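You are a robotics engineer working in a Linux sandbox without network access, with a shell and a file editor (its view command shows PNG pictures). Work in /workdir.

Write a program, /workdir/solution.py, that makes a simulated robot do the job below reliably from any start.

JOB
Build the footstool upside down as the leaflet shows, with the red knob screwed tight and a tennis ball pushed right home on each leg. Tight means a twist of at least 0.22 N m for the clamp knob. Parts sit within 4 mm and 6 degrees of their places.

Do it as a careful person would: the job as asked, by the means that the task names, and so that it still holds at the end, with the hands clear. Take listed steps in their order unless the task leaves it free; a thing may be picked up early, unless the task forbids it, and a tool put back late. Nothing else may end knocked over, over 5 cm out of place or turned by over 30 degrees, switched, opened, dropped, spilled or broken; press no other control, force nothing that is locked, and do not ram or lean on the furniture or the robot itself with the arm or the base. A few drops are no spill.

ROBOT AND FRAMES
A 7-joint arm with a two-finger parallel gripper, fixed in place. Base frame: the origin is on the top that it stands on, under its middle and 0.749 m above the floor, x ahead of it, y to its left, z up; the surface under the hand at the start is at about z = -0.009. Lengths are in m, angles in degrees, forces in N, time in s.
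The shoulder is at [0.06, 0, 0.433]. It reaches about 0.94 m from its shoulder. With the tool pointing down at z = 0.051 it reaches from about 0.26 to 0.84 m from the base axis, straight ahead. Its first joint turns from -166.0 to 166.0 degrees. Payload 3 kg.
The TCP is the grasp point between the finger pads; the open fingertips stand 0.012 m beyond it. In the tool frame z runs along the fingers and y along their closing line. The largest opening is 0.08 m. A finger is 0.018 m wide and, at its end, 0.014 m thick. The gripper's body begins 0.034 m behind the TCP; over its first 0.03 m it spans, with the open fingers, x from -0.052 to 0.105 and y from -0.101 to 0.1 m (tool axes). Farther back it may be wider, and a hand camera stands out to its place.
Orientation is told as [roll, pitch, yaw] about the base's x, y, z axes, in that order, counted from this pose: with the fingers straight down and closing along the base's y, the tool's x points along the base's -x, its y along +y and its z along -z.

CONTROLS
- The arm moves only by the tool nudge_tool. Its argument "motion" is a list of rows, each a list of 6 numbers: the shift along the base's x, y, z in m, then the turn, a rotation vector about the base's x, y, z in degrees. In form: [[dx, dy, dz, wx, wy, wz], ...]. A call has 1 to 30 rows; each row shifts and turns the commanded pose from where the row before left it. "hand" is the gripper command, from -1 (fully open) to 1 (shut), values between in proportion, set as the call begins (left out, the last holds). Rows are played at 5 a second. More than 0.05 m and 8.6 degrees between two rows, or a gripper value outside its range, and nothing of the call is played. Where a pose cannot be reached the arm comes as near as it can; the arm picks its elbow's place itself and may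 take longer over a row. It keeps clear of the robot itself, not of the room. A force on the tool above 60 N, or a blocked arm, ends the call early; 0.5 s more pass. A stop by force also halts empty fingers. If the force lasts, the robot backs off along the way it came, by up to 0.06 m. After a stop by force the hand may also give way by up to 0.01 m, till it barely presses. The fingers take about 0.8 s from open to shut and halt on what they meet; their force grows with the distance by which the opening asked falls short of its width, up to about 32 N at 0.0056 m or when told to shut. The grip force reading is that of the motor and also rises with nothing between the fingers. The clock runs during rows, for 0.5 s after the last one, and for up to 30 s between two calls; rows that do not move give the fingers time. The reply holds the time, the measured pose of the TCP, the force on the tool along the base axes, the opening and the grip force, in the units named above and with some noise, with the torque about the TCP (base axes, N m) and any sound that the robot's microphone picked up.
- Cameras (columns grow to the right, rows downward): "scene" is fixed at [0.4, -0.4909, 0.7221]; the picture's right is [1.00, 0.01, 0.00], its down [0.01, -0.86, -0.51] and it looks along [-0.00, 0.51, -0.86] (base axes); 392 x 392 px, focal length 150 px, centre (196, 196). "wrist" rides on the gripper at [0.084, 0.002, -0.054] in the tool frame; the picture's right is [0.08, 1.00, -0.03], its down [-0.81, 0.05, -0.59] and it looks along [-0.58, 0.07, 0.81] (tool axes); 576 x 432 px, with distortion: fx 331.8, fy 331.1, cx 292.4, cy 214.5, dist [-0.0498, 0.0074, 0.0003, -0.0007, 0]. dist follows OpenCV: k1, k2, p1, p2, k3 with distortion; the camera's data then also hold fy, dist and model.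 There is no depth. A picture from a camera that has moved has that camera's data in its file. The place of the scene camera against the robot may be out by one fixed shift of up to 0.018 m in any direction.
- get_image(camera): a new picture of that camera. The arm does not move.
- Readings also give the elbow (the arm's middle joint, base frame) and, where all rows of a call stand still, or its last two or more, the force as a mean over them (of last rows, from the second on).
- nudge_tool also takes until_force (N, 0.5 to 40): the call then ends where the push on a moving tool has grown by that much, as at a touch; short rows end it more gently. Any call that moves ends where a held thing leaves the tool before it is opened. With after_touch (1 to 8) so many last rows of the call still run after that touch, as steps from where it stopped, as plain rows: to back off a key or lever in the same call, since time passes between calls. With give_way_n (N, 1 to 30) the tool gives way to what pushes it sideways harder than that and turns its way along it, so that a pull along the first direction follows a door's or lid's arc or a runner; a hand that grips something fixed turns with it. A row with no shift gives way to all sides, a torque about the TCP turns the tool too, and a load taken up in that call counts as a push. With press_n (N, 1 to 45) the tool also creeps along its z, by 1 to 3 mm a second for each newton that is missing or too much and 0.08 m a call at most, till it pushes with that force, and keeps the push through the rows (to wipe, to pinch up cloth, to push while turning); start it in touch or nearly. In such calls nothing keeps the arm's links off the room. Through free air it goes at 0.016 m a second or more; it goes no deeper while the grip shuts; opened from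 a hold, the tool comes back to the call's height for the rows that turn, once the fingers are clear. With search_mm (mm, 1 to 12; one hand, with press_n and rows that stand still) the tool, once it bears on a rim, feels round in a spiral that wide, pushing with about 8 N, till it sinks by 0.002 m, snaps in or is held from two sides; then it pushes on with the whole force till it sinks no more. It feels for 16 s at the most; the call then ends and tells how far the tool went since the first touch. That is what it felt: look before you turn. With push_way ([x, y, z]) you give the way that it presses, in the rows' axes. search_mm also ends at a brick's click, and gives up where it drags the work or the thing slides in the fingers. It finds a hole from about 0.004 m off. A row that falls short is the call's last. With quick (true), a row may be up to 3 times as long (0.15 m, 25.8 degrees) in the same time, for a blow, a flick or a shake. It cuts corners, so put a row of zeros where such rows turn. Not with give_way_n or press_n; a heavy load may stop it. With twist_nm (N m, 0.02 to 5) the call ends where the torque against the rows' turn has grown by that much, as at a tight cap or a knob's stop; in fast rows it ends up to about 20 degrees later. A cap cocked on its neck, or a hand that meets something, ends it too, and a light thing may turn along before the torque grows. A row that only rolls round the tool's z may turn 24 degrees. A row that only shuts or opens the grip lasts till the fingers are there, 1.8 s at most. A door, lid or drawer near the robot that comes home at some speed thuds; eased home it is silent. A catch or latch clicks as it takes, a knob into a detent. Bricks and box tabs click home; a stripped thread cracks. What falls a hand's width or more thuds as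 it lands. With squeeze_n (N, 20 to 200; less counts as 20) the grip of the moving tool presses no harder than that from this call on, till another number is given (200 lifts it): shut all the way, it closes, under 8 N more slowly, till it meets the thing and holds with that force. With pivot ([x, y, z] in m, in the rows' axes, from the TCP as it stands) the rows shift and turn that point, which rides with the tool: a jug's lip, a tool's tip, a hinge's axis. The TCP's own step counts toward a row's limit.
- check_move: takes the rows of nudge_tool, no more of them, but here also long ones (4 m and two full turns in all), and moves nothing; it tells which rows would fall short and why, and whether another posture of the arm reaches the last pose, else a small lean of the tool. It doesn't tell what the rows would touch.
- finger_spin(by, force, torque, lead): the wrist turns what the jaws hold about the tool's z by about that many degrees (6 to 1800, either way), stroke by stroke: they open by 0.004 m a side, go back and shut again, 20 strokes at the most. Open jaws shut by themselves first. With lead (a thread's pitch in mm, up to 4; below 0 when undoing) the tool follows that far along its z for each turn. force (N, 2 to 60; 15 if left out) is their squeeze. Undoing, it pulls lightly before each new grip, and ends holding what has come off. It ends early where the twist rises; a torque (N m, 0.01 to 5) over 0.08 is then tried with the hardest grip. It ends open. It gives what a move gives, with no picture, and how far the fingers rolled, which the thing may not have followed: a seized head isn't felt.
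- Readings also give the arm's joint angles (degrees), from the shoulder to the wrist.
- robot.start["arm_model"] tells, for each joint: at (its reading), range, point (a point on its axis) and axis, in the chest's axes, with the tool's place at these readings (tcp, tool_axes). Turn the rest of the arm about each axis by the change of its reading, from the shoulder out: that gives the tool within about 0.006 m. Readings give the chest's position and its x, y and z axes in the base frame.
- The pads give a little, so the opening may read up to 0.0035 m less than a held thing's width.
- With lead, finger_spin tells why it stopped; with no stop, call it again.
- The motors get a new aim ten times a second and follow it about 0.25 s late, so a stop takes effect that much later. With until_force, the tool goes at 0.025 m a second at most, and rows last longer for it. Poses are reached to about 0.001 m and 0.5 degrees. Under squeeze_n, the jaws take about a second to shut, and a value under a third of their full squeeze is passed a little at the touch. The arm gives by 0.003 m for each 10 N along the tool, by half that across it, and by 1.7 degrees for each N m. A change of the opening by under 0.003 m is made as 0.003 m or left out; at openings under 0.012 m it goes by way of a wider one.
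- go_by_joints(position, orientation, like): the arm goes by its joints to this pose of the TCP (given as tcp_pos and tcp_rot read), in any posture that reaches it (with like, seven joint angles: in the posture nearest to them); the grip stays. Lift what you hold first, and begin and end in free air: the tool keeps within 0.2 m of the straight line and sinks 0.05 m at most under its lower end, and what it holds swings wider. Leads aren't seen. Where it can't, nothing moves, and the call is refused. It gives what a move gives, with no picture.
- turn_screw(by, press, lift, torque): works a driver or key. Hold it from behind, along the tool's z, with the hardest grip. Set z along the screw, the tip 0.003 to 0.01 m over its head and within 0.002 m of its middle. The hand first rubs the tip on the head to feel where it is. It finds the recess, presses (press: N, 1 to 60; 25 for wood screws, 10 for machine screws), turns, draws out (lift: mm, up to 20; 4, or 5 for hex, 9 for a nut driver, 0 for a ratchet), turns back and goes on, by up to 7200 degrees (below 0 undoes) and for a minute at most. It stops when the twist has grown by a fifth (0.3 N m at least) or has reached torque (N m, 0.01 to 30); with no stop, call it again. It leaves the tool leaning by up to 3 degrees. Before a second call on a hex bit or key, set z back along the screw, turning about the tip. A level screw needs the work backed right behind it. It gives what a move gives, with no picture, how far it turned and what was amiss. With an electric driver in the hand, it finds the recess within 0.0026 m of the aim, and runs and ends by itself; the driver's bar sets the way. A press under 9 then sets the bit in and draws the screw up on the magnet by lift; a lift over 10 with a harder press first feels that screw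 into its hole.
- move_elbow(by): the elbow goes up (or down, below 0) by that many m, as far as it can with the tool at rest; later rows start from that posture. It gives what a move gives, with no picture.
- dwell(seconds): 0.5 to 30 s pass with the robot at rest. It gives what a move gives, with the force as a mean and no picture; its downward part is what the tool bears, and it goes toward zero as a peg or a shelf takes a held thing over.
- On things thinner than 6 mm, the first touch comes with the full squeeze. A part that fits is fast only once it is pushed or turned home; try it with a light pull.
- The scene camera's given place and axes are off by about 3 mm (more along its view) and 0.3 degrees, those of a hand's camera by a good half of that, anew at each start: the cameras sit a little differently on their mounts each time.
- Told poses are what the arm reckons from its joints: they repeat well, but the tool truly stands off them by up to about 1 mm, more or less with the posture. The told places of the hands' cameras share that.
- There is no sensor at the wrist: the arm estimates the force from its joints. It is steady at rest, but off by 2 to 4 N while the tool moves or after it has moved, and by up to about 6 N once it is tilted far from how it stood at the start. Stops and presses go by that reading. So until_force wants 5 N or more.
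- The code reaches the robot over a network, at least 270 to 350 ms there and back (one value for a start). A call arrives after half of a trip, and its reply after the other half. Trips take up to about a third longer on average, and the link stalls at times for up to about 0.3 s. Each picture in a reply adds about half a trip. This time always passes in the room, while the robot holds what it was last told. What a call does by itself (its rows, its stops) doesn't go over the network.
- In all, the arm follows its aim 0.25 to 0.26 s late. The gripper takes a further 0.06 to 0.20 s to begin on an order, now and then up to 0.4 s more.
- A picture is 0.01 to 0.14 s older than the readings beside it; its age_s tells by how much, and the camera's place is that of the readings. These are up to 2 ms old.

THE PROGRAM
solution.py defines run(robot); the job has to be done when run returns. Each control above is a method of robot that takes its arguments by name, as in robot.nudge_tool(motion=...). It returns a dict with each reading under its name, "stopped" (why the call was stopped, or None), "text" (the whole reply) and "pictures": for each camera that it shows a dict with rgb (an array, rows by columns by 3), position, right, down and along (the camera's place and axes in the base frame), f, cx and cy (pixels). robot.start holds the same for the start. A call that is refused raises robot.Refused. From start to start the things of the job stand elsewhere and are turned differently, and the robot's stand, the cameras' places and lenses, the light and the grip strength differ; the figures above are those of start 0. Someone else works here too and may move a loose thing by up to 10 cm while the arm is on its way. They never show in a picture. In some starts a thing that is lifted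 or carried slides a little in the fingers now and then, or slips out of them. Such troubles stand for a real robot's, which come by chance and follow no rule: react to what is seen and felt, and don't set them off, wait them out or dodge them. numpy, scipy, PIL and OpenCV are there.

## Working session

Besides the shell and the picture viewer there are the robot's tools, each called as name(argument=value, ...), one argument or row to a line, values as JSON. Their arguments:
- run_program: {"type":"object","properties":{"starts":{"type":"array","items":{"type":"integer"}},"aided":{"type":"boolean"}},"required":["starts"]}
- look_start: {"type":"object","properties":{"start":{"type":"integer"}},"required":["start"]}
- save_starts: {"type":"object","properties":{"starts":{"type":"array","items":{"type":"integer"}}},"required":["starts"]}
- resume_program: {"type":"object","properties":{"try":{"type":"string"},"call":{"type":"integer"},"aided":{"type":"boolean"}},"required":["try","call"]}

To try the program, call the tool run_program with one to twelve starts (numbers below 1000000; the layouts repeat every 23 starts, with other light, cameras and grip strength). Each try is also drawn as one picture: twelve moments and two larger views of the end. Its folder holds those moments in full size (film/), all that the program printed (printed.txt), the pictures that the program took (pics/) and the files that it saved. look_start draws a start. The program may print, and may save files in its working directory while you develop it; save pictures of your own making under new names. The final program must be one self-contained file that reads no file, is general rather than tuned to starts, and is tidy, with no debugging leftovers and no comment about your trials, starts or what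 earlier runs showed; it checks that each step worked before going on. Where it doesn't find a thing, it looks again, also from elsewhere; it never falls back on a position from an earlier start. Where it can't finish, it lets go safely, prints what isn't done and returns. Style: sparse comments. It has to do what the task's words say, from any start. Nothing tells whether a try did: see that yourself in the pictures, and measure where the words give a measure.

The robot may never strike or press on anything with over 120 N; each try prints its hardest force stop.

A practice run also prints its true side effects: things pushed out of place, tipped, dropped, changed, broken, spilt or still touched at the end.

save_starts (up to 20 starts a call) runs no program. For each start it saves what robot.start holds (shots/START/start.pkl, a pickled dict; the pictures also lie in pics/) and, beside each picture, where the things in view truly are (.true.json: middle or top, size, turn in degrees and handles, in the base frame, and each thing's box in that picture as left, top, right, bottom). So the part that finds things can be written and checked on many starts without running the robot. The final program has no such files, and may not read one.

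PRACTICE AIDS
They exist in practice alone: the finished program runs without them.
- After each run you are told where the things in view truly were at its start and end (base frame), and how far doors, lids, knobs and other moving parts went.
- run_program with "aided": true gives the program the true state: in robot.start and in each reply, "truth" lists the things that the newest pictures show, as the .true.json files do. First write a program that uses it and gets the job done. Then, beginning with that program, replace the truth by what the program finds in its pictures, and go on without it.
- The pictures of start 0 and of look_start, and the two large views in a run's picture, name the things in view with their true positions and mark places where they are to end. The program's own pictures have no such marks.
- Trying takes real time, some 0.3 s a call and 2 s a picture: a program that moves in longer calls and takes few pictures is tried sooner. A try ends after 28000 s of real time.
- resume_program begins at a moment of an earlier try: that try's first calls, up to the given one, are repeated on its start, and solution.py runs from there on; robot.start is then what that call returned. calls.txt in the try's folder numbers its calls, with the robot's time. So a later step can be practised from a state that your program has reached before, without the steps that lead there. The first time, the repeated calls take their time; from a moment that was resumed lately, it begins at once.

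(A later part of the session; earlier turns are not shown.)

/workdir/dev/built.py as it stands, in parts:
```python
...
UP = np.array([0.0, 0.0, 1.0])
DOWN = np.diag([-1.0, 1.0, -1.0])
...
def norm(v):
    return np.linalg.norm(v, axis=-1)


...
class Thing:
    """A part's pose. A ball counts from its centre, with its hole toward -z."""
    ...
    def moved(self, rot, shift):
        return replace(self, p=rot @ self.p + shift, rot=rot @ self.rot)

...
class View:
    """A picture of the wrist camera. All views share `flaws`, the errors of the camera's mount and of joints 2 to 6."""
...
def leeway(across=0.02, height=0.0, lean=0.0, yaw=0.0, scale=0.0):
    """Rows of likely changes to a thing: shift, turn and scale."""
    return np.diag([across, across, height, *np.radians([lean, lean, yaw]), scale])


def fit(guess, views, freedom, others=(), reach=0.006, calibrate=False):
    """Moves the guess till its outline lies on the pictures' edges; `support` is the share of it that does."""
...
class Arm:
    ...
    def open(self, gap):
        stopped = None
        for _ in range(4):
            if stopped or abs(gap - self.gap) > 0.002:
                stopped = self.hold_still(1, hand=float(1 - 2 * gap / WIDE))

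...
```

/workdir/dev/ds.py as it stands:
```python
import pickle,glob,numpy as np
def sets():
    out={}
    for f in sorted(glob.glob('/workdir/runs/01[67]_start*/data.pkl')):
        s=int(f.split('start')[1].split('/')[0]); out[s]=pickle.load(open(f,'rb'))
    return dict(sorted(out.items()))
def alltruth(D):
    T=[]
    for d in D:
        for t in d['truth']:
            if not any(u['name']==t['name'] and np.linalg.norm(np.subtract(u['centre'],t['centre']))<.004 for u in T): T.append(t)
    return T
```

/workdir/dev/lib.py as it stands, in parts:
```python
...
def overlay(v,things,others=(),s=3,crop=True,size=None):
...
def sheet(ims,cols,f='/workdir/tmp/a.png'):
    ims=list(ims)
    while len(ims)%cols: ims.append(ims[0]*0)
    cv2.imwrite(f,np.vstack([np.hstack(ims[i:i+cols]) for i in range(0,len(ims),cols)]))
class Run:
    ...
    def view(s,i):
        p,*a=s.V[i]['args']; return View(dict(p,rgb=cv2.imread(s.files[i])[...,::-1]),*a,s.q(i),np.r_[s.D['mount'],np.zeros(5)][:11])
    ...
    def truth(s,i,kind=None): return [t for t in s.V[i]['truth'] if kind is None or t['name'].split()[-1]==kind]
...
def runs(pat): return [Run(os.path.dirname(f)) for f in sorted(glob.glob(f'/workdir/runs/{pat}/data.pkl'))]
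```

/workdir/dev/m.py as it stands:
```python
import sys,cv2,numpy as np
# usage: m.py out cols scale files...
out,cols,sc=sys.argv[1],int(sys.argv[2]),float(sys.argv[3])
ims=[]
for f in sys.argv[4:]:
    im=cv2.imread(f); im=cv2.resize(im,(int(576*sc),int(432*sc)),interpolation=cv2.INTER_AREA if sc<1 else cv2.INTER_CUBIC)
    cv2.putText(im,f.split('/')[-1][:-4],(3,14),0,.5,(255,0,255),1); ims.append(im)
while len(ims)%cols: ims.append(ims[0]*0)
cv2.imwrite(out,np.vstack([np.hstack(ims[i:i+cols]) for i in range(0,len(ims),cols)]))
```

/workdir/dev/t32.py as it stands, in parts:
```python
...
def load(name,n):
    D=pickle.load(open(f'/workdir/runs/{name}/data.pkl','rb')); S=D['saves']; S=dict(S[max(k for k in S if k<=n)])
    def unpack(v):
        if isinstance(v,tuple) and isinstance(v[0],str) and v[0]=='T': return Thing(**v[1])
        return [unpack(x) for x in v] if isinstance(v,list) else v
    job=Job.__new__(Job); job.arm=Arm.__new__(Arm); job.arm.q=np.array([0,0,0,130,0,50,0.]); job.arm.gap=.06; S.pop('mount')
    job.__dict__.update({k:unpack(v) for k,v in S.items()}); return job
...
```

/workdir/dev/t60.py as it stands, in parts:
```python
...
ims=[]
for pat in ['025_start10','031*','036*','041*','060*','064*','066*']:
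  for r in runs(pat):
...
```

run_program(
  starts=[1010,1011,1012,1013,1014,1015,1016,1017,1018,1019,1020,1021],
)

```text
start 1010: the program ran to its end; ended at 1082 s after 500 calls; force stops 0; side effects: none; picture: runs/074_start1010/film.png
truly, at the start (base frame, m): footstool leg middle [0.721, 0.225, 0.074], turned -82.0 degrees; footstool leg middle [0.211, 0.556, 0.074], turned -174.0 degrees; footstool leg middle [0.673, 0.273, 0.074], turned -25.0 degrees; footstool leg middle [0.147, 0.578, 0.074], turned -128.0 degrees; cross brace middle [0.26, 0.661, 0.004], turned -23.0 degrees; tennis ball middle [0.766, 0.297, 0.026], turned -84.0 degrees; tennis ball middle [0.697, 0.366, 0.026], turned 19.0 degrees; tennis ball middle [0.835, 0.367, 0.026], turned 47.0 degrees; tennis ball middle [0.766, 0.435, 0.026], turned 102.0 degrees; clamp knob middle [0.267, 0.522, 0.007], turned 143.0 degrees; footstool leaflet middle [0.589, 0.14, 0.115], turned 141.0 degrees; tennis ball tray middle [0.742, 0.342, 0.006], turned 135.0 degrees; footstool seat middle [0.507, 0.503, 0.059], turned 180.0 degrees
truly, at the end (base frame, m): footstool leg middle [0.574, 0.443, 0.094], turned -81.0 degrees; footstool leg middle [0.571, 0.569, 0.094], turned 108.0 degrees; footstool leg middle [0.446, 0.44, 0.094], turned 18.0 degrees; footstool leg middle [0.445, 0.568, 0.094], turned -136.0 degrees; cross brace middle [0.509, 0.505, 0.106], turned -89.0 degrees; tennis ball middle [0.446, 0.568, 0.147], turned -81.0 degrees; tennis ball middle [0.571, 0.569, 0.147], turned 50.0 degrees; tennis ball middle [0.574, 0.444, 0.147], turned 79.0 degrees; tennis ball middle [0.446, 0.44, 0.147], turned 128.0 degrees; clamp knob middle [0.509, 0.505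, 0.125], turned 169.0 degrees; footstool seat middle [0.509, 0.505, 0.059], turned -179.0 degrees; tennis ball tray middle [0.719, 0.334, 0.006], turned 137.0 degrees; footstool leaflet middle [0.589, 0.139, 0.115], turned 141.0 degrees
Setback: the leg was sliding out of the fingers.
The knob is tight at 0.45 N m.
Setback: the ball cannot be gripped where it is.
The footstool is built.

start 1011: the program ran to its end; ended at 958 s after 441 calls; force stops 0; side effects: none; picture: runs/074_start1011/film.png
truly, at the start (base frame, m): footstool leg middle [0.771, 0.136, 0.076], turned 14.0 degrees; footstool leg middle [0.284, 0.573, 0.076], turned 153.0 degrees; footstool leg middle [0.719, 0.178, 0.076], turned 86.0 degrees; footstool leg middle [0.231, 0.647, 0.076], turned 50.0 degrees; cross brace middle [0.382, 0.692, 0.007], turned 38.0 degrees; tennis ball middle [0.806, 0.211, 0.029], turned -25.0 degrees; tennis ball middle [0.732, 0.27, 0.029], turned -79.0 degrees; tennis ball middle [0.865, 0.286, 0.029], turned 29.0 degrees; tennis ball middle [0.791, 0.345, 0.029], turned 22.0 degrees; clamp knob middle [0.323, 0.534, 0.011], turned -162.0 degrees; brace tray middle [0.345, 0.664, 0.01], turned 133.0 degrees; footstool seat middle [0.554, 0.433, 0.061], turned 130.0 degrees
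truly, at the end (base frame, m): footstool leg middle [0.642, 0.425, 0.094], turned 64.0 degrees; footstool leg middle [0.563, 0.52, 0.094], turned 104.0 degrees; footstool leg middle [0.547, 0.346, 0.094], turned 86.0 degrees; footstool leg middle [0.468, 0.441, 0.095], turned 31.0 degrees; cross brace middle [0.555, 0.433, 0.107], turned 40.0 degrees; tennis ball middle [0.468, 0.441, 0.147], turned 5.0 degrees; tennis ball middle [0.563, 0.52, 0.147], turned -69.0 degrees; tennis ball middle [0.642, 0.425, 0.147], turned 59.0 degrees; tennis ball middle [0.548, 0.347, 0.147], turned 31.0 degrees; clamp knob middle [0.555, 0.433, 0.125], turned -67.0 degrees; footstool seat middle [0.555, 0.433, 0.061], turned 130.0 degrees; tennis ball tray middle [0.777, 0.253, 0.01], turned 142.0 degrees; footstool leaflet middle [0.595, 0.061, 0.126], turned 133.0 degrees
The knob is tight at 0.33 N m.
The footstool is built.

start 1012: the program ran to its end; ended at 1017 s after 443 calls; force stops 0; side effects: none; picture: runs/074_start1012/film.png
truly, at the start (base frame, m): footstool leg middle [0.622, 0.117, 0.07], turned -122.0 degrees; footstool leg middle [0.162, -0.327, 0.07], turned 3.0 degrees; footstool leg middle [0.553, 0.06, 0.07], turned 29.0 degrees; footstool leg middle [0.134, -0.416, 0.07], turned -45.0 degrees; cross brace middle [0.042, -0.302, 0.002], turned -37.0 degrees; tennis ball middle [0.549, 0.154, 0.024], turned -107.0 degrees; tennis ball middle [0.488, 0.082, 0.024], turned -140.0 degrees; tennis ball middle [0.477, 0.214, 0.024], turned -16.0 degrees; tennis ball middle [0.416, 0.142, 0.024], turned 2.0 degrees; clamp knob middle [0.235, -0.367, 0.002], turned 16.0 degrees; tennis ball tray middle [0.508, 0.127, 0.005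], turned -130.0 degrees; footstool leaflet middle [0.701, -0.032, 0.118], turned -132.0 degrees
truly, at the end (base frame, m): footstool leg middle [0.419, -0.205, 0.089], turned 163.0 degrees; footstool leg middle [0.407, -0.083, 0.089], turned 118.0 degrees; footstool leg middle [0.298, -0.216, 0.089], turned 25.0 degrees; footstool leg middle [0.285, -0.095, 0.089], turned 10.0 degrees; cross brace middle [0.353, -0.15, 0.101], turned 6.0 degrees; tennis ball middle [0.419, -0.205, 0.14], turned -122.0 degrees; tennis ball middle [0.285, -0.095, 0.14], turned -174.0 degrees; tennis ball middle [0.298, -0.217, 0.14], turned -31.0 degrees; tennis ball middle [0.407, -0.083, 0.14], turned -72.0 degrees; clamp knob middle [0.352, -0.15, 0.119], turned -17.0 degrees; footstool seat middle [0.352, -0.15, 0.055], turned -174.0 degrees; footstool leaflet middle [0.701, -0.032, 0.118], turned -132.0 degrees; tennis ball tray middle [0.508, 0.126, 0.005], turned -130.0 degrees; brace tray middle [0.076, -0.318, 0.005], turned -114.0 degrees
The knob is tight at 0.39 N m.
The footstool is built.

start 1013: the program ran to its end; ended at 1047 s after 502 calls; force stops 0; side effects: none; picture: runs/074_start1013/film.png
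truly, at the start (base frame, m): footstool leg middle [0.415, 0.46, 0.081], turned -80.0 degrees; footstool leg middle [0.343, -0.223, 0.081], turned -151.0 degrees; footstool leg middle [0.415, 0.39, 0.081], turned 158.0 degrees; footstool leg middle [0.342, -0.293, 0.081], turned -135.0 degrees; cross brace middle [0.223, -0.21, 0.009], turned 93.0 degrees; tennis ball middle [0.33, 0.44, 0.032], turned 114.0 degrees; tennis ball middle [0.33, 0.341, 0.032], turned 152.0 degrees; tennis ball middle [0.23, 0.44, 0.032], turned 132.0 degrees; tennis ball middle [0.23, 0.341, 0.032], turned 83.0 degrees; clamp knob middle [0.426, -0.181, 0.009], turned 150.0 degrees; footstool leaflet middle [0.569, 0.393, 0.125], turned -93.0 degrees; tennis ball tray middle [0.315, 0.39, 0.012], turned -90.0 degrees; footstool seat middle [0.314, 0.12, 0.066], turned -108.0 degrees
truly, at the end (base frame, m): footstool leg middle [0.432, 0.138, 0.101], turned -140.0 degrees; footstool leg middle [0.304, 0.16, 0.101], turned -150.0 degrees; footstool leg middle [0.41, 0.01, 0.101], turned 128.0 degrees; footstool leg middle [0.283, 0.032, 0.101], turned -105.0 degrees; cross brace middle [0.357, 0.084, 0.114], turned 170.0 degrees; tennis ball middle [0.432, 0.138, 0.156], turned 85.0 degrees; tennis ball middle [0.283, 0.032, 0.156], turned 163.0 degrees; tennis ball middle [0.41, 0.01, 0.156], turned 3.0 degrees; tennis ball middle [0.304, 0.16, 0.156], turned -97.0 degrees; clamp knob middle [0.357, 0.085, 0.133], turned -55.0 degrees; footstool seat middle [0.357, 0.085, 0.066], turned -100.0 degrees; footstool leaflet middle [0.569, 0.393, 0.125], turned -93.0 degrees; tennis ball tray middle [0.315, 0.391, 0.012], turned -90.0 degrees
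Setback: the leg was sliding out of the fingers.
The knob is tight at 0.39 N m.
The footstool is built.

start 1014: the program ran to its end; ended at 1303 s after 581 calls; force stops 0; side effects: none; picture: runs/074_start1014/film.png
truly, at the start (base frame, m): footstool leg middle [0.623, 0.098, 0.079], turned 11.0 degrees; footstool leg middle [0.209, -0.381, 0.079], turned 139.0 degrees; footstool leg middle [0.575, 0.047, 0.079], turned -134.0 degrees; footstool leg middle [0.17, -0.439, 0.079], turned -171.0 degrees; cross brace middle [0.09, -0.315, 0.007], turned 67.0 degrees; tennis ball middle [0.548, 0.142, 0.03], turned 94.0 degrees; tennis ball middle [0.479, 0.07, 0.03], turned 7.0 degrees; tennis ball middle [0.511, 0.219, 0.03], turned 88.0 degrees; tennis ball middle [0.407, 0.138, 0.03], turned 89.0 degrees; clamp knob middle [0.261, -0.329, 0.011], turned -37.0 degrees; tennis ball tray middle [0.503, 0.116, 0.01], turned -134.0 degrees; footstool leaflet middle [0.7, -0.037, 0.118], turned -131.0 degrees
truly, at the end (base frame, m): footstool leg middle [0.425, -0.193, 0.099], turned -12.0 degrees; footstool leg middle [0.389, -0.069, 0.099], turned -138.0 degrees; footstool leg middle [0.265, -0.105, 0.099], turned 55.0 degrees; cross brace middle [0.344, -0.149, 0.112], turned 106.0 degrees; tennis ball middle [0.426, -0.193, 0.153], turned 81.0 degrees; tennis ball middle [0.265, -0.105, 0.153], turned 33.0 degrees; tennis ball middle [0.301, -0.229, 0.154], turned 92.0 degrees; tennis ball middle [0.389, -0.069, 0.153], turned 10.0 degrees; clamp knob middle [0.345, -0.149, 0.131], turned 160.0 degrees; footstool seat middle [0.345, -0.149, 0.064], turned -164.0 degrees; footstool leaflet middle [0.7, -0.037, 0.118],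 turned -131.0 degrees; tennis ball tray middle [0.502, 0.115, 0.01], turned -134.0 degrees; brace tray middle [0.127, -0.325, 0.01], turned -124.0 degrees
Setback: the leg slipped out of the fingers.
Setback: the brace slipped out of the fingers.
Setback: the brace is nowhere to be seen.
The knob is tight at 0.43 N m.
The footstool is built.

start 1015: the program ran to its end; ended at 982 s after 473 calls; force stops 0; side effects: none; picture: runs/074_start1015/film.png
truly, at the start (base frame, m): footstool leg middle [0.636, 0.086, 0.069], turned 47.0 degrees; footstool leg middle [0.36, 0.605, 0.069], turned -112.0 degrees; footstool leg middle [0.606, 0.144, 0.069], turned 9.0 degrees; footstool leg middle [0.321, 0.656, 0.069], turned 119.0 degrees; cross brace middle [0.471, 0.672, 0.002], turned -58.0 degrees; tennis ball middle [0.697, 0.14, 0.023], turned -91.0 degrees; tennis ball middle [0.654, 0.221, 0.023], turned 160.0 degrees; tennis ball middle [0.779, 0.183, 0.023], turned 15.0 degrees; tennis ball middle [0.736, 0.265, 0.023], turned 173.0 degrees; clamp knob middle [0.386, 0.562, 0.005], turned 3.0 degrees; footstool seat middle [0.542, 0.422, 0.054], turned 116.0 degrees; brace tray middle [0.434, 0.66, 0.004], turned 127.0 degrees
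truly, at the end (base frame, m): footstool leg middle [0.461, 0.45, 0.087], turned 104.0 degrees; footstool leg middle [0.513, 0.342, 0.087], turned -157.0 degrees; footstool leg middle [0.569, 0.503, 0.087], turned 5.0 degrees; footstool leg middle [0.622, 0.395, 0.087], turned 115.0 degrees; cross brace middle [0.541, 0.422, 0.099], turned -64.0 degrees; tennis ball middle [0.461, 0.45, 0.138], turned -85.0 degrees; tennis ball middle [0.569, 0.503, 0.138], turned 163.0 degrees; tennis ball middle [0.622, 0.395, 0.138], turned 55.0 degrees; tennis ball middle [0.513, 0.342, 0.138], turned -133.0 degrees; clamp knob middle [0.541, 0.422, 0.117], turned -42.0 degrees; footstool seat middle [0.541, 0.422, 0.054], turned 116.0 degrees; footstool leaflet middle [0.492, 0.039, 0.118], turned 121.0 degrees; brace tray middle [0.437, 0.666, 0.004], turned 127.0 degrees
The knob is tight at 0.35 N m.
The footstool is built.

start 1016: the program ran to its end; ended at 963 s after 428 calls; force stops 0; side effects: none; picture: runs/074_start1016/film.png
truly, at the start (base frame, m): footstool leg middle [0.793, 0.375, 0.077], turned 35.0 degrees; footstool leg middle [0.349, -0.132, 0.077], turned -17.0 degrees; footstool leg middle [0.752, 0.321, 0.077], turned 29.0 degrees; footstool leg middle [0.3, -0.209, 0.077], turned -82.0 degrees; cross brace middle [0.268, -0.062, 0.008], turned -50.0 degrees; tennis ball middle [0.716, 0.408, 0.03], turned 18.0 degrees; tennis ball middle [0.658, 0.332, 0.03], turned 48.0 degrees; tennis ball middle [0.673, 0.477, 0.03], turned 135.0 degrees; tennis ball middle [0.581, 0.389, 0.03], turned -147.0 degrees; footstool seat middle [0.507, 0.156, 0.063], turned -150.0 degrees; tennis ball tray middle [0.675, 0.379, 0.011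], turned -127.0 degrees
truly, at the end (base frame, m): footstool leg middle [0.591, 0.133, 0.097], turned 25.0 degrees; footstool leg middle [0.529, 0.241, 0.097], turned 83.0 degrees; footstool leg middle [0.421, 0.179, 0.097], turned 57.0 degrees; cross brace middle [0.506, 0.155, 0.109], turned 30.0 degrees; tennis ball middle [0.483, 0.071, 0.149], turned 57.0 degrees; tennis ball middle [0.421, 0.179, 0.15], turned 28.0 degrees; tennis ball middle [0.591, 0.133, 0.149], turned -176.0 degrees; tennis ball middle [0.529, 0.241, 0.149], turned -127.0 degrees; clamp knob middle [0.506, 0.156, 0.128], turned -176.0 degrees; footstool seat middle [0.506, 0.156, 0.063], turned -150.0 degrees; footstool leaflet middle [0.885, 0.229, 0.124], turned -129.0 degrees; tennis ball tray middle [0.676, 0.379, 0.011], turned -127.0 degrees
The knob is tight at 0.54 N m.
The footstool is built.

start 1017: the program ran to its end; ended at 1042 s after 466 calls; force stops 0; side effects: none; picture: runs/074_start1017/film.png
truly, at the start (base frame, m): footstool leg middle [0.331, 0.624, 0.081], turned -124.0 degrees; footstool leg middle [0.441, 0.026, 0.081], turned 72.0 degrees; footstool leg middle [0.341, 0.555, 0.081], turned -39.0 degrees; footstool leg middle [0.482, -0.03, 0.081], turned 115.0 degrees; cross brace middle [0.325, -0.045, 0.01], turned 133.0 degrees; tennis ball middle [0.25, 0.592, 0.033], turned -131.0 degrees; tennis ball middle [0.265, 0.494, 0.033], turned 37.0 degrees; tennis ball middle [0.171, 0.715, 0.029], turned -88.0 degrees; tennis ball middle [0.167, 0.479, 0.033], turned -168.0 degrees; clamp knob middle [0.403, 0.05, 0.013], turned 66.0 degrees; footstool seat middle [0.306, 0.279, 0.066], turned -116.0 degrees; brace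 tray middle [0.361, -0.033, 0.012], turned -54.0 degrees
truly, at the end (base frame, m): footstool leg middle [0.398, 0.309, 0.101], turned -103.0 degrees; footstool leg middle [0.284, 0.37, 0.101], turned 73.0 degrees; footstool leg middle [0.337, 0.195, 0.101], turned -117.0 degrees; footstool leg middle [0.224, 0.256, 0.101], turned -3.0 degrees; cross brace middle [0.311, 0.282, 0.114], turned 152.0 degrees; tennis ball middle [0.337, 0.195, 0.155], turned 151.0 degrees; tennis ball middle [0.224, 0.256, 0.155], turned -51.0 degrees; tennis ball middle [0.398, 0.309, 0.155], turned -96.0 degrees; tennis ball middle [0.284, 0.37, 0.155], turned -174.0 degrees; clamp knob middle [0.311, 0.282, 0.133], turned -74.0 degrees; footstool seat middle [0.311, 0.282, 0.066], turned -118.0 degrees; footstool leaflet middle [0.489, 0.598, 0.125], turned -83.0 degrees; tennis ball tray middle [0.243, 0.541, 0.012], turned -82.0 degrees; brace tray middle [0.361, -0.034, 0.012], turned -54.0 degrees
The knob is tight at 0.33 N m.
The footstool is built.

start 1018: the program ran to its end; ended at 1603 s after 774 calls; force stops 1, the hardest at 60 N; side effects: none; picture: runs/074_start1018/film.png
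truly, at the start (base frame, m): footstool leg middle [0.79, 0.207, 0.073], turned -20.0 degrees; footstool leg middle [0.09, 0.245, 0.073], turned 108.0 degrees; footstool leg middle [0.725, 0.206, 0.073], turned 135.0 degrees; footstool leg middle [0.061, 0.274, 0.073], turned 98.0 degrees; cross brace middle [0.179, 0.341, 0.006], turned -143.0 degrees; tennis ball middle [0.77, 0.285, 0.027], turned 9.0 degrees; tennis ball middle [0.678, 0.284, 0.027], turned 89.0 degrees; tennis ball middle [0.769, 0.378, 0.027], turned -175.0 degrees; tennis ball middle [0.676, 0.376, 0.027], turned 140.0 degrees; clamp knob middle [0.19, 0.207, 0.009], turned -42.0 degrees; brace tray middle [0.164, 0.318, 0.009], turned 148.0 degrees; footstool seat middle [0.457, 0.268, 0.059], turned -118.0 degrees
truly, at the end (base frame, m): footstool leg middle [0.52, 0.22, 0.091], turned -51.0 degrees; footstool leg middle [0.484, 0.335, 0.091], turned -24.0 degrees; footstool leg middle [0.405, 0.185, 0.091], turned 142.0 degrees; footstool leg middle [0.369, 0.299, 0.091], turned 7.0 degrees; cross brace middle [0.444, 0.26, 0.103], turned 107.0 degrees; tennis ball middle [0.405, 0.185, 0.142], turned -33.0 degrees; tennis ball middle [0.484, 0.336, 0.142], turned 67.0 degrees; tennis ball middle [0.52, 0.22, 0.142], turned -177.0 degrees; tennis ball middle [0.369, 0.3, 0.142], turned -144.0 degrees; clamp knob middle [0.444, 0.26, 0.121], turned -158.0 degrees; footstool seat middle [0.444, 0.26, 0.059], turned -163.0 degrees; footstool leaflet middle [0.735, 0.049, 0.119], turned -176.0 degrees; tennis ball tray middle [0.723, 0.298, 0.009], turned -179.0 degrees
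Setback: the knob is not in its place.
The knob is tight at 0.30 N m.
The footstool is built.

start 1019: the program ran to its end; ended at 1211 s after 545 calls; force stops 0; side effects: none; picture: runs/074_start1019/film.png
truly, at the start (base frame, m): footstool leg middle [0.618, 0.115, 0.074], turned -165.0 degrees; footstool leg middle [0.218, -0.381, 0.074], turned 106.0 degrees; footstool leg middle [0.567, 0.069, 0.074], turned 112.0 degrees; footstool leg middle [0.176, -0.436, 0.074], turned 125.0 degrees; cross brace middle [0.1, -0.298, 0.003], turned -37.0 degrees; tennis ball middle [0.547, 0.164, 0.025], turned 126.0 degrees; tennis ball middle [0.473, 0.097, 0.025], turned -100.0 degrees; tennis ball middle [0.48, 0.238, 0.025], turned 80.0 degrees; tennis ball middle [0.406, 0.171, 0.025], turned -43.0 degrees; clamp knob middle [0.244, -0.328, 0.006], turned -169.0 degrees; tennis ball tray middle [0.5, 0.142, 0.005], turned -138.0 degrees; footstool leaflet middle [0.699, -0.02, 0.12], turned -131.0 degrees; footstool seat middle [0.333, -0.105, 0.059], turned -150.0 degrees
truly, at the end (base frame, m): footstool leg middle [0.332, -0.237, 0.094], turned 88.0 degrees; footstool leg middle [0.367, -0.058, 0.094], turned 110.0 degrees; footstool leg middle [0.259, -0.13, 0.094], turned 56.0 degrees; footstool leg middle [0.439, -0.165, 0.094], turned 129.0 degrees; cross brace middle [0.349, -0.148, 0.107], turned 34.0 degrees; tennis ball middle [0.439, -0.165, 0.148], turned 78.0 degrees; tennis ball middle [0.259, -0.13, 0.148], turned -159.0 degrees; tennis ball middle [0.332, -0.237, 0.148], turned -61.0 degrees; tennis ball middle [0.367, -0.058, 0.148], turned -49.0 degrees; clamp knob middle [0.349, -0.148, 0.126], turned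 31.0 degrees; footstool seat middle [0.349, -0.148, 0.059], turned -146.0 degrees; footstool leaflet middle [0.699, -0.02, 0.12], turned -131.0 degrees; tennis ball tray middle [0.5, 0.143, 0.005], turned -138.0 degrees; brace tray middle [0.139, -0.322, 0.005], turned -127.0 degrees
Setback: the leg is nowhere to be seen.
Setback: the brace slipped out of the fingers.
The knob is tight at 0.39 N m.
The footstool is built.

start 1020: the program ran to its end; ended at 1057 s after 449 calls; force stops 0; side effects: none; picture: runs/074_start1020/film.png
truly, at the start (base frame, m): footstool leg middle [0.093, -0.701, 0.08], turned 38.0 degrees; footstool leg middle [0.194, -0.024, 0.08], turned -50.0 degrees; footstool leg middle [0.101, -0.633, 0.08], turned 107.0 degrees; footstool leg middle [0.19, 0.045, 0.08], turned 2.0 degrees; cross brace middle [0.339, -0.003, 0.009], turned -89.0 degrees; tennis ball middle [0.178, -0.691, 0.032], turned -127.0 degrees; tennis ball middle [0.189, -0.593, 0.032], turned -148.0 degrees; tennis ball middle [0.276, -0.702, 0.032], turned -179.0 degrees; tennis ball middle [0.287, -0.604, 0.032], turned 79.0 degrees; clamp knob middle [0.196, -0.066, 0.013], turned -63.0 degrees; footstool leaflet middle [-0.054, -0.622, 0.124], turned 83.0 degrees; footstool seat middle [0.203, -0.348, 0.065], turned 72.0 degrees; tennis ball tray middle [0.198, -0.644, 0.012], turned 84.0 degrees
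truly, at the end (base frame, m): footstool leg middle [0.283, -0.307, 0.099], turned 101.0 degrees; footstool leg middle [0.161, -0.267, 0.099], turned -157.0 degrees; cross brace middle [0.202, -0.348, 0.112], turned 162.0 degrees; tennis ball middle [0.243, -0.428, 0.153], turned -123.0 degrees; tennis ball middle [0.161, -0.267, 0.153], turned -76.0 degrees; tennis ball middle [0.283, -0.307, 0.153], turned 124.0 degrees; tennis ball middle [0.122, -0.389, 0.153], turned 91.0 degrees; clamp knob middle [0.202, -0.348, 0.131], turned 125.0 degrees; footstool seat middle [0.202, -0.348, 0.065], turned 72.0 degrees; brace tray middle [0.29, -0.018, 0.012], turned 93.0 degrees; tennis ball tray middle [0.198, -0.643, 0.012], turned 84.0 degrees
The knob is tight at 0.38 N m.
The footstool is built.

start 1021: the program ran to its end; ended at 1022 s after 457 calls; force stops 0; side effects: none; picture: runs/074_start1021/film.png
truly, at the start (base frame, m): footstool leg middle [0.587, 0.182, 0.078], turned -40.0 degrees; footstool leg middle [0.239, -0.299, 0.078], turned -165.0 degrees; footstool leg middle [0.575, 0.125, 0.078], turned -124.0 degrees; footstool leg middle [0.211, -0.361, 0.078], turned -84.0 degrees; cross brace middle [0.133, -0.257, 0.008], turned -105.0 degrees; tennis ball middle [0.538, 0.214, 0.031], turned 152.0 degrees; tennis ball middle [0.479, 0.137, 0.031], turned 173.0 degrees; tennis ball middle [0.526, 0.347, 0.027], turned -43.0 degrees; tennis ball middle [0.402, 0.196, 0.031], turned 173.0 degrees; clamp knob middle [0.331, -0.29, 0.008], turned 50.0 degrees; tennis ball tray middle [0.497, 0.184, 0.011], turned -127.0 degrees; footstool leaflet middle [0.701, 0.049, 0.127], turned -127.0 degrees; footstool seat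 middle [0.33, -0.042, 0.063], turned -137.0 degrees
truly, at the end (base frame, m): footstool leg middle [0.447, -0.092, 0.098], turned -64.0 degrees; footstool leg middle [0.356, -0.003, 0.098], turned -180.0 degrees; footstool leg middle [0.357, -0.182, 0.098], turned -128.0 degrees; footstool leg middle [0.267, -0.093, 0.098], turned -68.0 degrees; cross brace middle [0.356, -0.093, 0.11], turned -44.0 degrees; tennis ball middle [0.357, -0.182, 0.151], turned 47.0 degrees; tennis ball middle [0.268, -0.093, 0.151], turned -161.0 degrees; tennis ball middle [0.447, -0.092, 0.151], turned -78.0 degrees; tennis ball middle [0.356, -0.003, 0.152], turned -1.0 degrees; clamp knob middle [0.356, -0.092, 0.129], turned 81.0 degrees; footstool seat middle [0.357, -0.092, 0.063], turned -135.0 degrees; footstool leaflet middle [0.701, 0.049, 0.127], turned -127.0 degrees; tennis ball tray middle [0.497, 0.184, 0.011], turned -127.0 degrees; brace tray middle [0.15, -0.259, 0.011], turned -115.0 degrees
The knob is tight at 0.33 N m.
The footstool is built.
```

```bash
cd /workdir; cd runs/074_start1018/pics; L=($(ls *_wrist.png)); echo ${#L[@]}; S=(); for i in $(seq 46 4 141); do S+=(${L[$i]}); done; python3 /workdir/dev/m.py /workdir/tmp/a.png 6 0.42 ${S[@]}; cd /workdir; python3 - <<'E'
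import cv2,numpy as np,glob
ims=[]
for d in sorted(glob.glob('runs/074_*')):
    f=sorted(glob.glob(d+'/pics/*_wrist.png'),key=lambda f:int(f.split('/')[-1].split('_')[0]))[-1]
    im=cv2.resize(cv2.imread(f),(360,270),interpolation=cv2.INTER_AREA); cv2.putText(im,d[-4:],(3,14),0,.5,(255,0,255),1); ims.append(im)
cv2.imwrite('tmp/b.png',np.vstack([np.hstack(ims[i:i+4]) for i in (0,4,8)]))
E
```

```text
152
```

View /workdir/tmp/a.png

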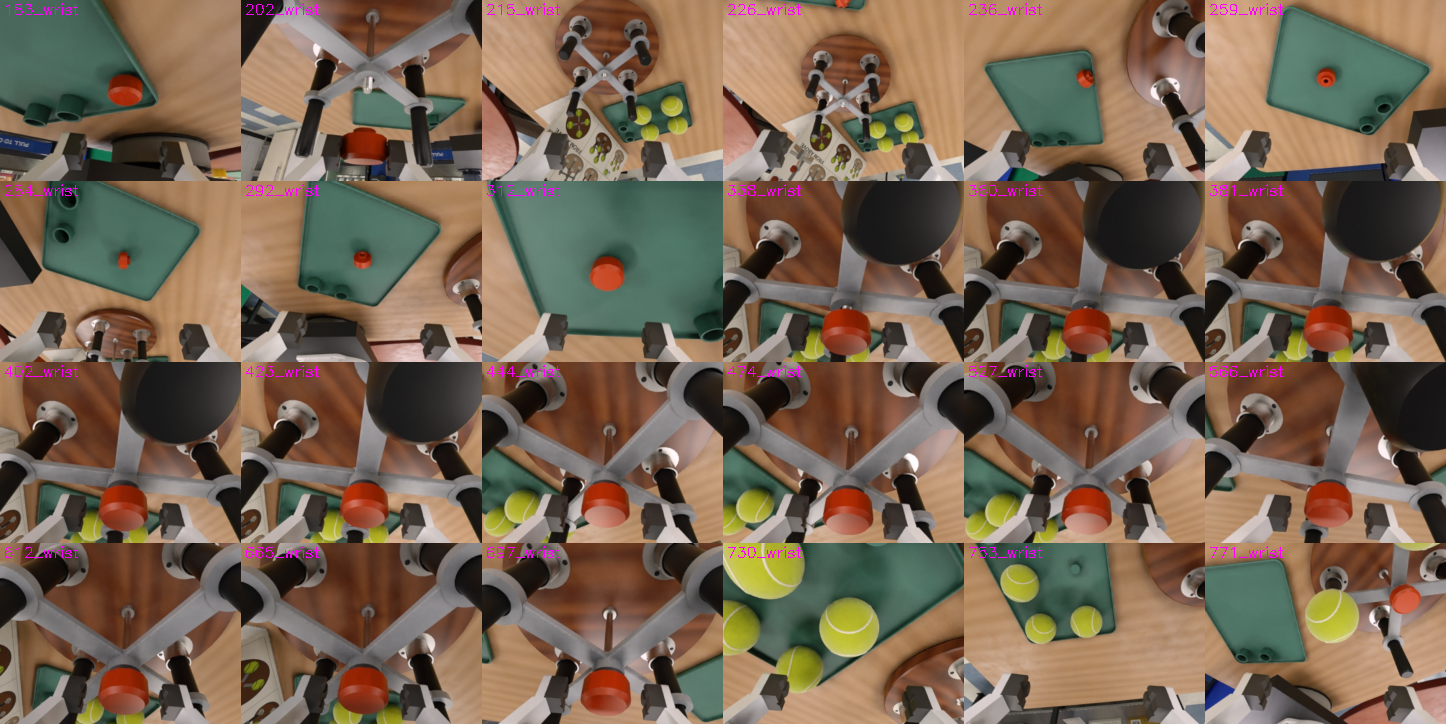

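View /workdir/tmp/b.png

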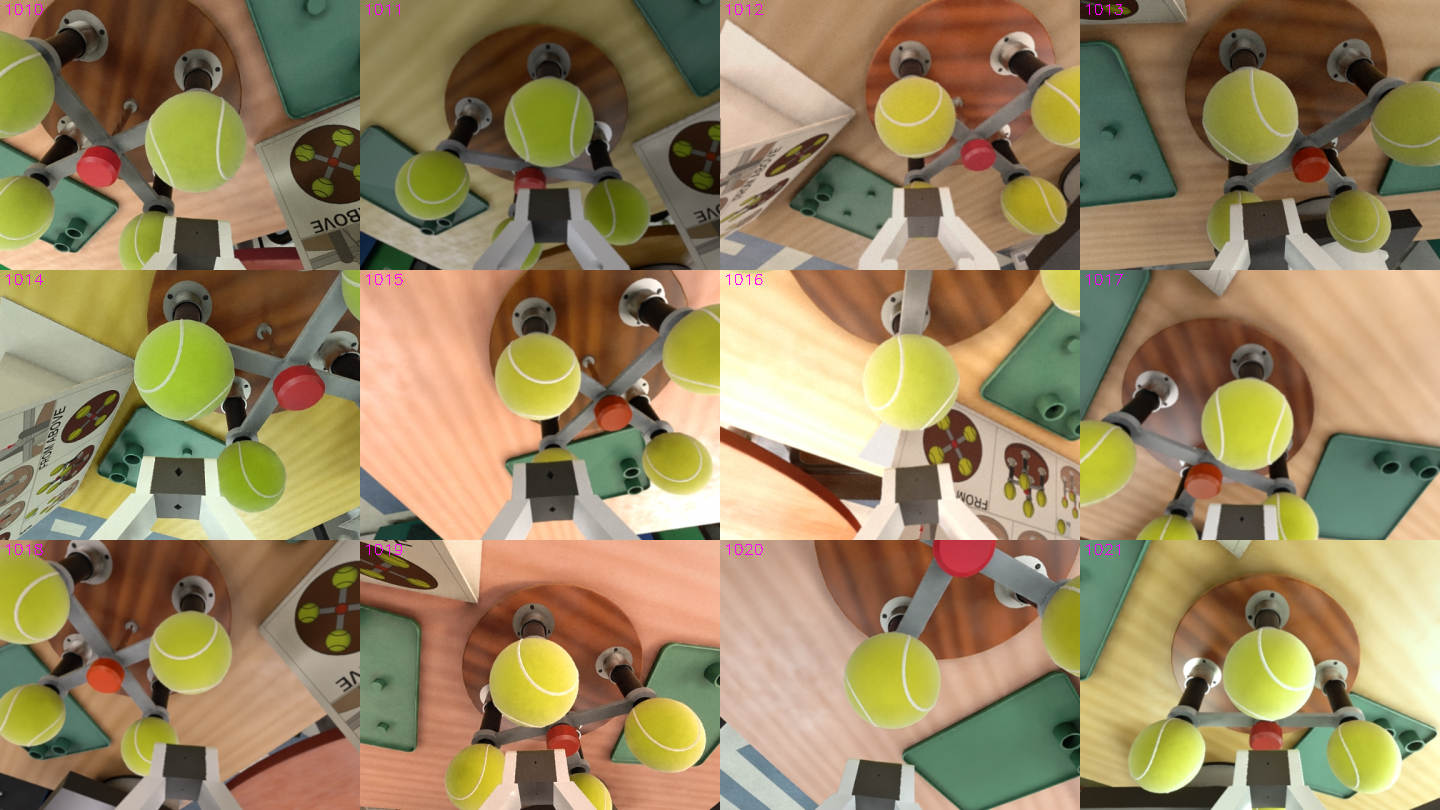

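```bash
cd /workdir; grep -n get_image runs/074_start1018/calls.txt | sed -n 46,52p | tr '\n' ';'; sed -n 168,186p runs/074_start1018/calls.txt | tr '\n' ';'; cd runs/074_start1018/pics;  L=($(ls *_wrist.png)); python3 /workdir/dev/m.py /workdir/tmp/a.png 3 0.7 ${L[@]:46:6}; cd /workdir; grep -h "GOT knob" runs/0{36,41,45,60,64}_*/log.txt | sed 's/.*rel pitch//' | awk '{print $1}' | sort -n | uniq -c | tr '\n' ';'
```

```text
151:151 349.8 s get_image;162:162 375.4 s get_image;164:164 380.5 s get_image;166:166 385.8 s get_image;168:168 391.4 s get_image;174:174 402.1 s get_image;176:176 404.7 s get_image;168 391.4 s get_image;169 393.0 s nudge_tool;170 395.6 s nudge_tool;171 398.1 s nudge_tool;172 399.8 s nudge_tool;173 401.8 s nudge_tool;174 402.1 s get_image;175 404.4 s go_by_joints;176 404.7 s get_image;177 408.2 s go_by_joints;178 408.5 s get_image;179 413.1 s go_by_joints;180 413.4 s get_image;181 415.8 s nudge_tool;182 417.5 s nudge_tool;183 419.4 s go_by_joints;184 419.7 s get_image;185 423.5 s go_by_joints;186 423.9 s get_image;      1 -32;      2 -20;     48 0;      4 50;
```

View /workdir/tmp/a.png

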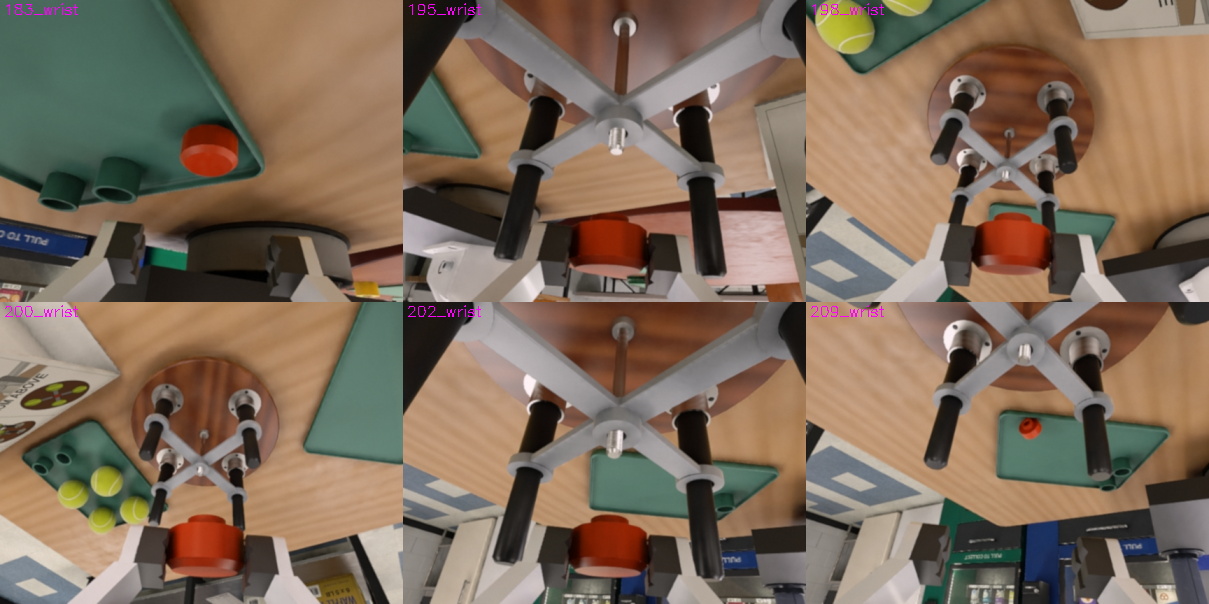

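```bash
cd /workdir; cat > solution.py <<'E'
def run(robot):
    def show(tag,r):
        t=robot.get_image(camera='wrist')['truth']
        print(tag,r['tcp_pos'],r['tcp_rot'],r['wrist_force'],r['finger_gap'],[(t['name'][-4:],t['centre'],t['tilt']) for t in t if t['name'][-4:] in('knob','race')])
    show('held',robot.start)
    show('touch',robot.nudge_tool(motion=[[0,0,-.00235,0,0,0]]*12,until_force=8))
    show('press',robot.nudge_tool(motion=[[0]*6]*8,press_n=12,push_way=[0,0,-1]))
    show('open',robot.nudge_tool(motion=[[0]*6],hand=-0.275))
E
```

```text
(no output)
```

resume_program(
  try="074_start1018",
  call=169,
  aided=true,
)

```text
start 1018: the program ran to its end; ended at 402 s after 7 calls; force stops 1, the hardest at 60 N; side effects: none; picture: runs/075_start1018/film.png
truly, at the start (base frame, m): footstool leg middle [0.79, 0.207, 0.073], turned -20.0 degrees; footstool leg middle [0.09, 0.245, 0.073], turned 108.0 degrees; footstool leg middle [0.725, 0.206, 0.073], turned 135.0 degrees; footstool leg middle [0.061, 0.274, 0.073], turned 98.0 degrees; cross brace middle [0.179, 0.341, 0.006], turned -143.0 degrees; tennis ball middle [0.77, 0.285, 0.027], turned 9.0 degrees; tennis ball middle [0.678, 0.284, 0.027], turned 89.0 degrees; tennis ball middle [0.769, 0.378, 0.027], turned -175.0 degrees; tennis ball middle [0.676, 0.376, 0.027], turned 140.0 degrees; clamp knob middle [0.19, 0.207, 0.009], turned -42.0 degrees; brace tray middle [0.164, 0.318, 0.009], turned 148.0 degrees; footstool seat middle [0.457, 0.268, 0.059], turned -118.0 degrees
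truly, at the end (base frame, m): footstool leg middle [0.539, 0.291, 0.091], turned -7.0 degrees; footstool leg middle [0.433, 0.349, 0.091], turned 19.0 degrees; footstool leg middle [0.482, 0.186, 0.091], turned -174.0 degrees; footstool leg middle [0.376, 0.243, 0.091], turned 51.0 degrees; cross brace middle [0.458, 0.267, 0.103], turned 151.0 degrees; tennis ball middle [0.77, 0.285, 0.027], turned 9.0 degrees; tennis ball middle [0.678, 0.284, 0.027], turned 89.0 degrees; tennis ball middle [0.769, 0.378, 0.027], turned -175.0 degrees; tennis ball middle [0.676, 0.376, 0.027], turned 140.0 degrees; clamp knob middle [0.401, 0.301, 0.033], turned -103.0 degrees; footstool seat middle [0.457, 0.267, 0.059], turned -118.0 degrees; tennis ball tray middle [0.724, 0.298, 0.009], turned -179.0 degrees; brace tray middle [0.162, 0.326, 0.009], turned 148.0 degrees; footstool leaflet middle [0.735, 0.049, 0.119], turned -176.0 degrees
held [0.4572, 0.2664, 0.1578] [-0.1, -20.1, 149.2] [-0.5, -0.6, -0.1] 0.0302 [('race', [0.457, 0.267, 0.103], 0), ('knob', [0.451, 0.27, 0.148], 2)]
touch [0.4577, 0.2664, 0.1416] [-0.1, -20.0, 149.1] [-1.2, 0.0, 1.6] 0.03 [('race', [0.457, 0.267, 0.103], 0), ('knob', [0.451, 0.271, 0.132], 1)]
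press [0.4581, 0.2665, 0.1411] [-0.2, -20.0, 149.2] [-3.3, 0.0, 12.9] 0.0302 [('race', [0.458, 0.267, 0.103], 0), ('knob', [0.452, 0.271, 0.132], 2)]
open [0.4584, 0.2664, 0.141] [-0.1, -20.0, 149.1] [-1.2, 0.0, -1.6] 0.0511 [('race', [0.458, 0.267, 0.103], 0), ('knob', [0.401, 0.301, 0.033], 90)]
```

```bash
cd /workdir; cp tmp/final_074.py solution.py
```

```text
(no output)
```

```bash
cd /workdir/dev; cat > t63.py <<'E'
from lib import *
import json
def trial(v,th):
    f=fit(th,[v],leeway(0.0005,0.0005),reach=0.002); return f.support,norm(f.p-th.p)*1e3
def show(v,th): return ' '.join('%.2f/%.1f'%trial(v,replace(th,p=th.p+s*1e-3*v.tool[:,0])) for s in (0,-5,5,-7,7))
rows=[]
for pat in ['025_start10','031*','036*','041*','045*','060*','064*','066*']:
  for r in runs(pat):
    for i,d in enumerate(r.V):
        if d.get('held') and d['held']['kind']=='knob':
            v=r.view(i); th=Thing(**d['held']).moved(v.tool,v.tcp); T=r.truth(i,'knob')
            rows.append((show(v,th),r.name,d['n'],T and (T[0]['tilt'],np.round((T[0]['centre']-th.middle)@v.tool*1e3,1).tolist())))
rows.sort()
for x in rows[:22]: print(*x)
A=np.array([[[float(y) for y in c.split('/')] for c in x[0].split()] for x in rows])
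print(len(A)); print(np.percentile(A[...,0],[0,10,50,90,100],axis=0)); print(np.percentile(A[...,1],[0,10,50,90,100],axis=0))
f=sorted(glob.glob('/workdir/runs/075_start1018/pics/*_wrist.png'))[-4]; j=json.load(open(f[:-3]+'json'))
tcp=np.array([.4572,.2664,.1578]); tool=Rotation.from_euler('xyz',[-.1,-20.1,149.2],degrees=True).as_matrix()@DOWN
v=View(dict(j,rgb=cv2.imread(f)[...,::-1]),tcp,tool,.0302,np.array([0,0,0,130,0,50,0.]),np.zeros(11)); print('1018',show(v,Thing('knob',tcp-.0193*UP,scale=.965)))
E
python3 t63.py
```

```text
0.19/0.2 0.00/0.0 0.51/0.3 0.00/0.0 0.42/0.4 045_start233 165 (0, [0.4, 0.2, 1.6])
0.23/0.3 0.19/0.2 0.15/0.4 0.30/0.1 0.21/0.7 025_start10 184 (35, [0.8, -0.7, -2.0])
0.29/0.2 0.16/0.2 0.08/0.2 0.14/0.2 0.00/0.0 025_start10 188 (35, [1.2, -0.4, -1.0])
0.38/1.1 0.00/0.0 0.88/1.5 0.00/0.0 0.00/0.0 036_start37 178 (0, [3.4, 0.6, -0.4])
0.45/1.2 0.34/1.5 0.00/0.0 0.12/0.1 0.11/0.5 031_start29 173 (5, [-2.0, -0.7, 0.1])
0.51/1.2 0.19/0.6 0.10/0.5 0.01/0.4 0.14/0.1 031_start29 175 (10, [-2.8, -0.1, 0.8])
0.51/1.3 0.35/1.4 0.08/0.3 0.10/0.8 0.12/0.4 031_start29 179 (5, [-2.5, -0.0, 0.3])
0.54/0.9 0.22/0.8 0.07/0.2 0.00/0.4 0.13/0.4 031_start29 177 (10, [-1.9, -0.2, 0.1])
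0.57/0.5 0.03/0.7 0.00/0.0 0.00/0.0 0.00/0.0 031_start30 194 (0, [0.3, -1.0, 0.3])
0.58/0.2 0.19/0.2 0.00/0.0 0.09/0.6 0.00/0.0 031_start32 222 (0, [-0.2, -0.5, 0.0])
0.61/0.4 0.13/0.4 0.00/0.0 0.10/0.2 0.10/0.3 060_start236 159 (4, [-0.4, -0.7, -0.2])
0.64/0.5 0.18/0.1 0.11/0.8 0.10/0.4 0.17/0.2 036_start43 187 (0, [0.6, 0.2, -0.4])
0.77/0.4 0.17/0.2 0.00/0.0 0.09/0.4 0.00/0.4 031_start25 259 (0, [-0.3, -0.4, -0.6])
0.78/0.3 0.00/0.0 0.00/0.0 0.18/0.5 0.10/0.0 045_start235 168 (0, [0.1, -0.1, -0.2])
0.79/0.7 0.00/0.0 0.38/1.5 0.00/0.0 0.00/0.0 031_start24 200 (0, [-0.1, -0.7, 0.3])
0.81/0.4 0.14/0.1 0.00/0.0 0.00/0.0 0.00/0.0 041_start25 191 (0, [0.1, -0.1, 0.3])
0.91/0.7 0.00/0.0 0.77/2.3 0.00/0.0 0.00/0.0 064_start313 178 (0, [0.7, 0.6, 0.3])
0.92/1.6 0.00/0.0 0.97/1.4 0.00/0.0 0.21/0.1 036_start39 174 (1, [2.9, 0.0, -0.7])
0.93/0.5 0.40/1.2 0.00/0.0 0.00/0.0 0.00/0.0 036_start35 177 (0, [-0.5, 0.6, 1.1])
0.95/0.3 0.00/0.0 0.00/0.0 0.00/0.0 0.00/0.0 060_start301 179 (0, [-0.6, 0.1, 0.4])
0.95/0.9 0.00/0.0 0.00/0.0 0.00/0.0 0.00/0.0 036_start38 203 (0, [-0.8, -0.7, 1.0])
0.99/0.4 0.37/1.6 0.10/0.5 0.00/0.0 0.07/0.3 066_start1003 179 (0, [0.1, -0.1, -0.9])
67
[[0.19 0.   0.   0.   0.  ]
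 [0.53 0.   0.   0.   0.  ]
 [1.   0.   0.   0.   0.  ]
 [1.   0.5  0.5  0.1  0.13]
 [1.   0.52 0.97 0.46 0.42]]
[[0.   0.   0.   0.   0.  ]
 [0.2  0.   0.   0.   0.  ]
 [0.4  0.   0.   0.   0.  ]
 [0.9  1.5  1.54 0.4  0.34]
 [1.6  1.9  2.3  1.4  0.7 ]]
1018 0.50/0.6 0.00/0.0 0.00/0.0 0.00/0.0 0.11/0.5
```

```bash
cd /workdir/dev; cat >> t63.py <<'E'
ims=[overlay(v,[Thing('knob',tcp-.0193*UP,scale=.965)],s=2,size=(260,260))]
for a in ('045_start233:165','031_start30:194','031_start32:222','036_start43:187'):
    r=Run(a.split(':')[0]); i=r.at(int(a.split(':')[1])); v=r.view(i); ims.append(overlay(v,[Thing(**r.V[i]['held']).moved(v.tool,v.tcp)],s=2,size=(260,260)))
sheet(ims,5)
E
python3 t63.py >/dev/null; for r in 031_start29 031_start30 036_start37 036_start39 036_start43 045_start233 060_start236 064_start305; do echo $r $(grep -h "GOT knob" ../runs/$r/log.txt | sed 's/ s[01].*rel pitch/ pitch/'); done
```

```text
031_start29 GOT knob [188.7 210.7 -0.8] pitch -20 [ 7.5 0. 20.4]
031_start30 GOT knob [ 244. -327.9 -4.9] pitch 0 [ 0.3 -0. 20.5]
036_start37 GOT knob [ 221.4 -396.1 3.5] pitch 0 [ 0.2 0. 20.4]
036_start39 GOT knob [413.1 529.5 -2.5] pitch 0 [ 0.1 0. 21.1]
036_start43 GOT knob [399.4 -51.2 0.1] pitch 0 [-0.3 0. 20.3]
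045_start233 GOT knob [386. 563. -7.2] pitch 0 [-0.2 0. 21.3] GOT knob [386.9 562.8 -7. ] pitch 0 [-0.5 0. 21.2]
060_start236 GOT knob [189.1 208.1 -1. ] pitch -20 [ 6.1 0. 20.8]
064_start305 GOT knob [192.7 207.2 -1.5] pitch -20 [ 6.6 -0. 20.5]
```

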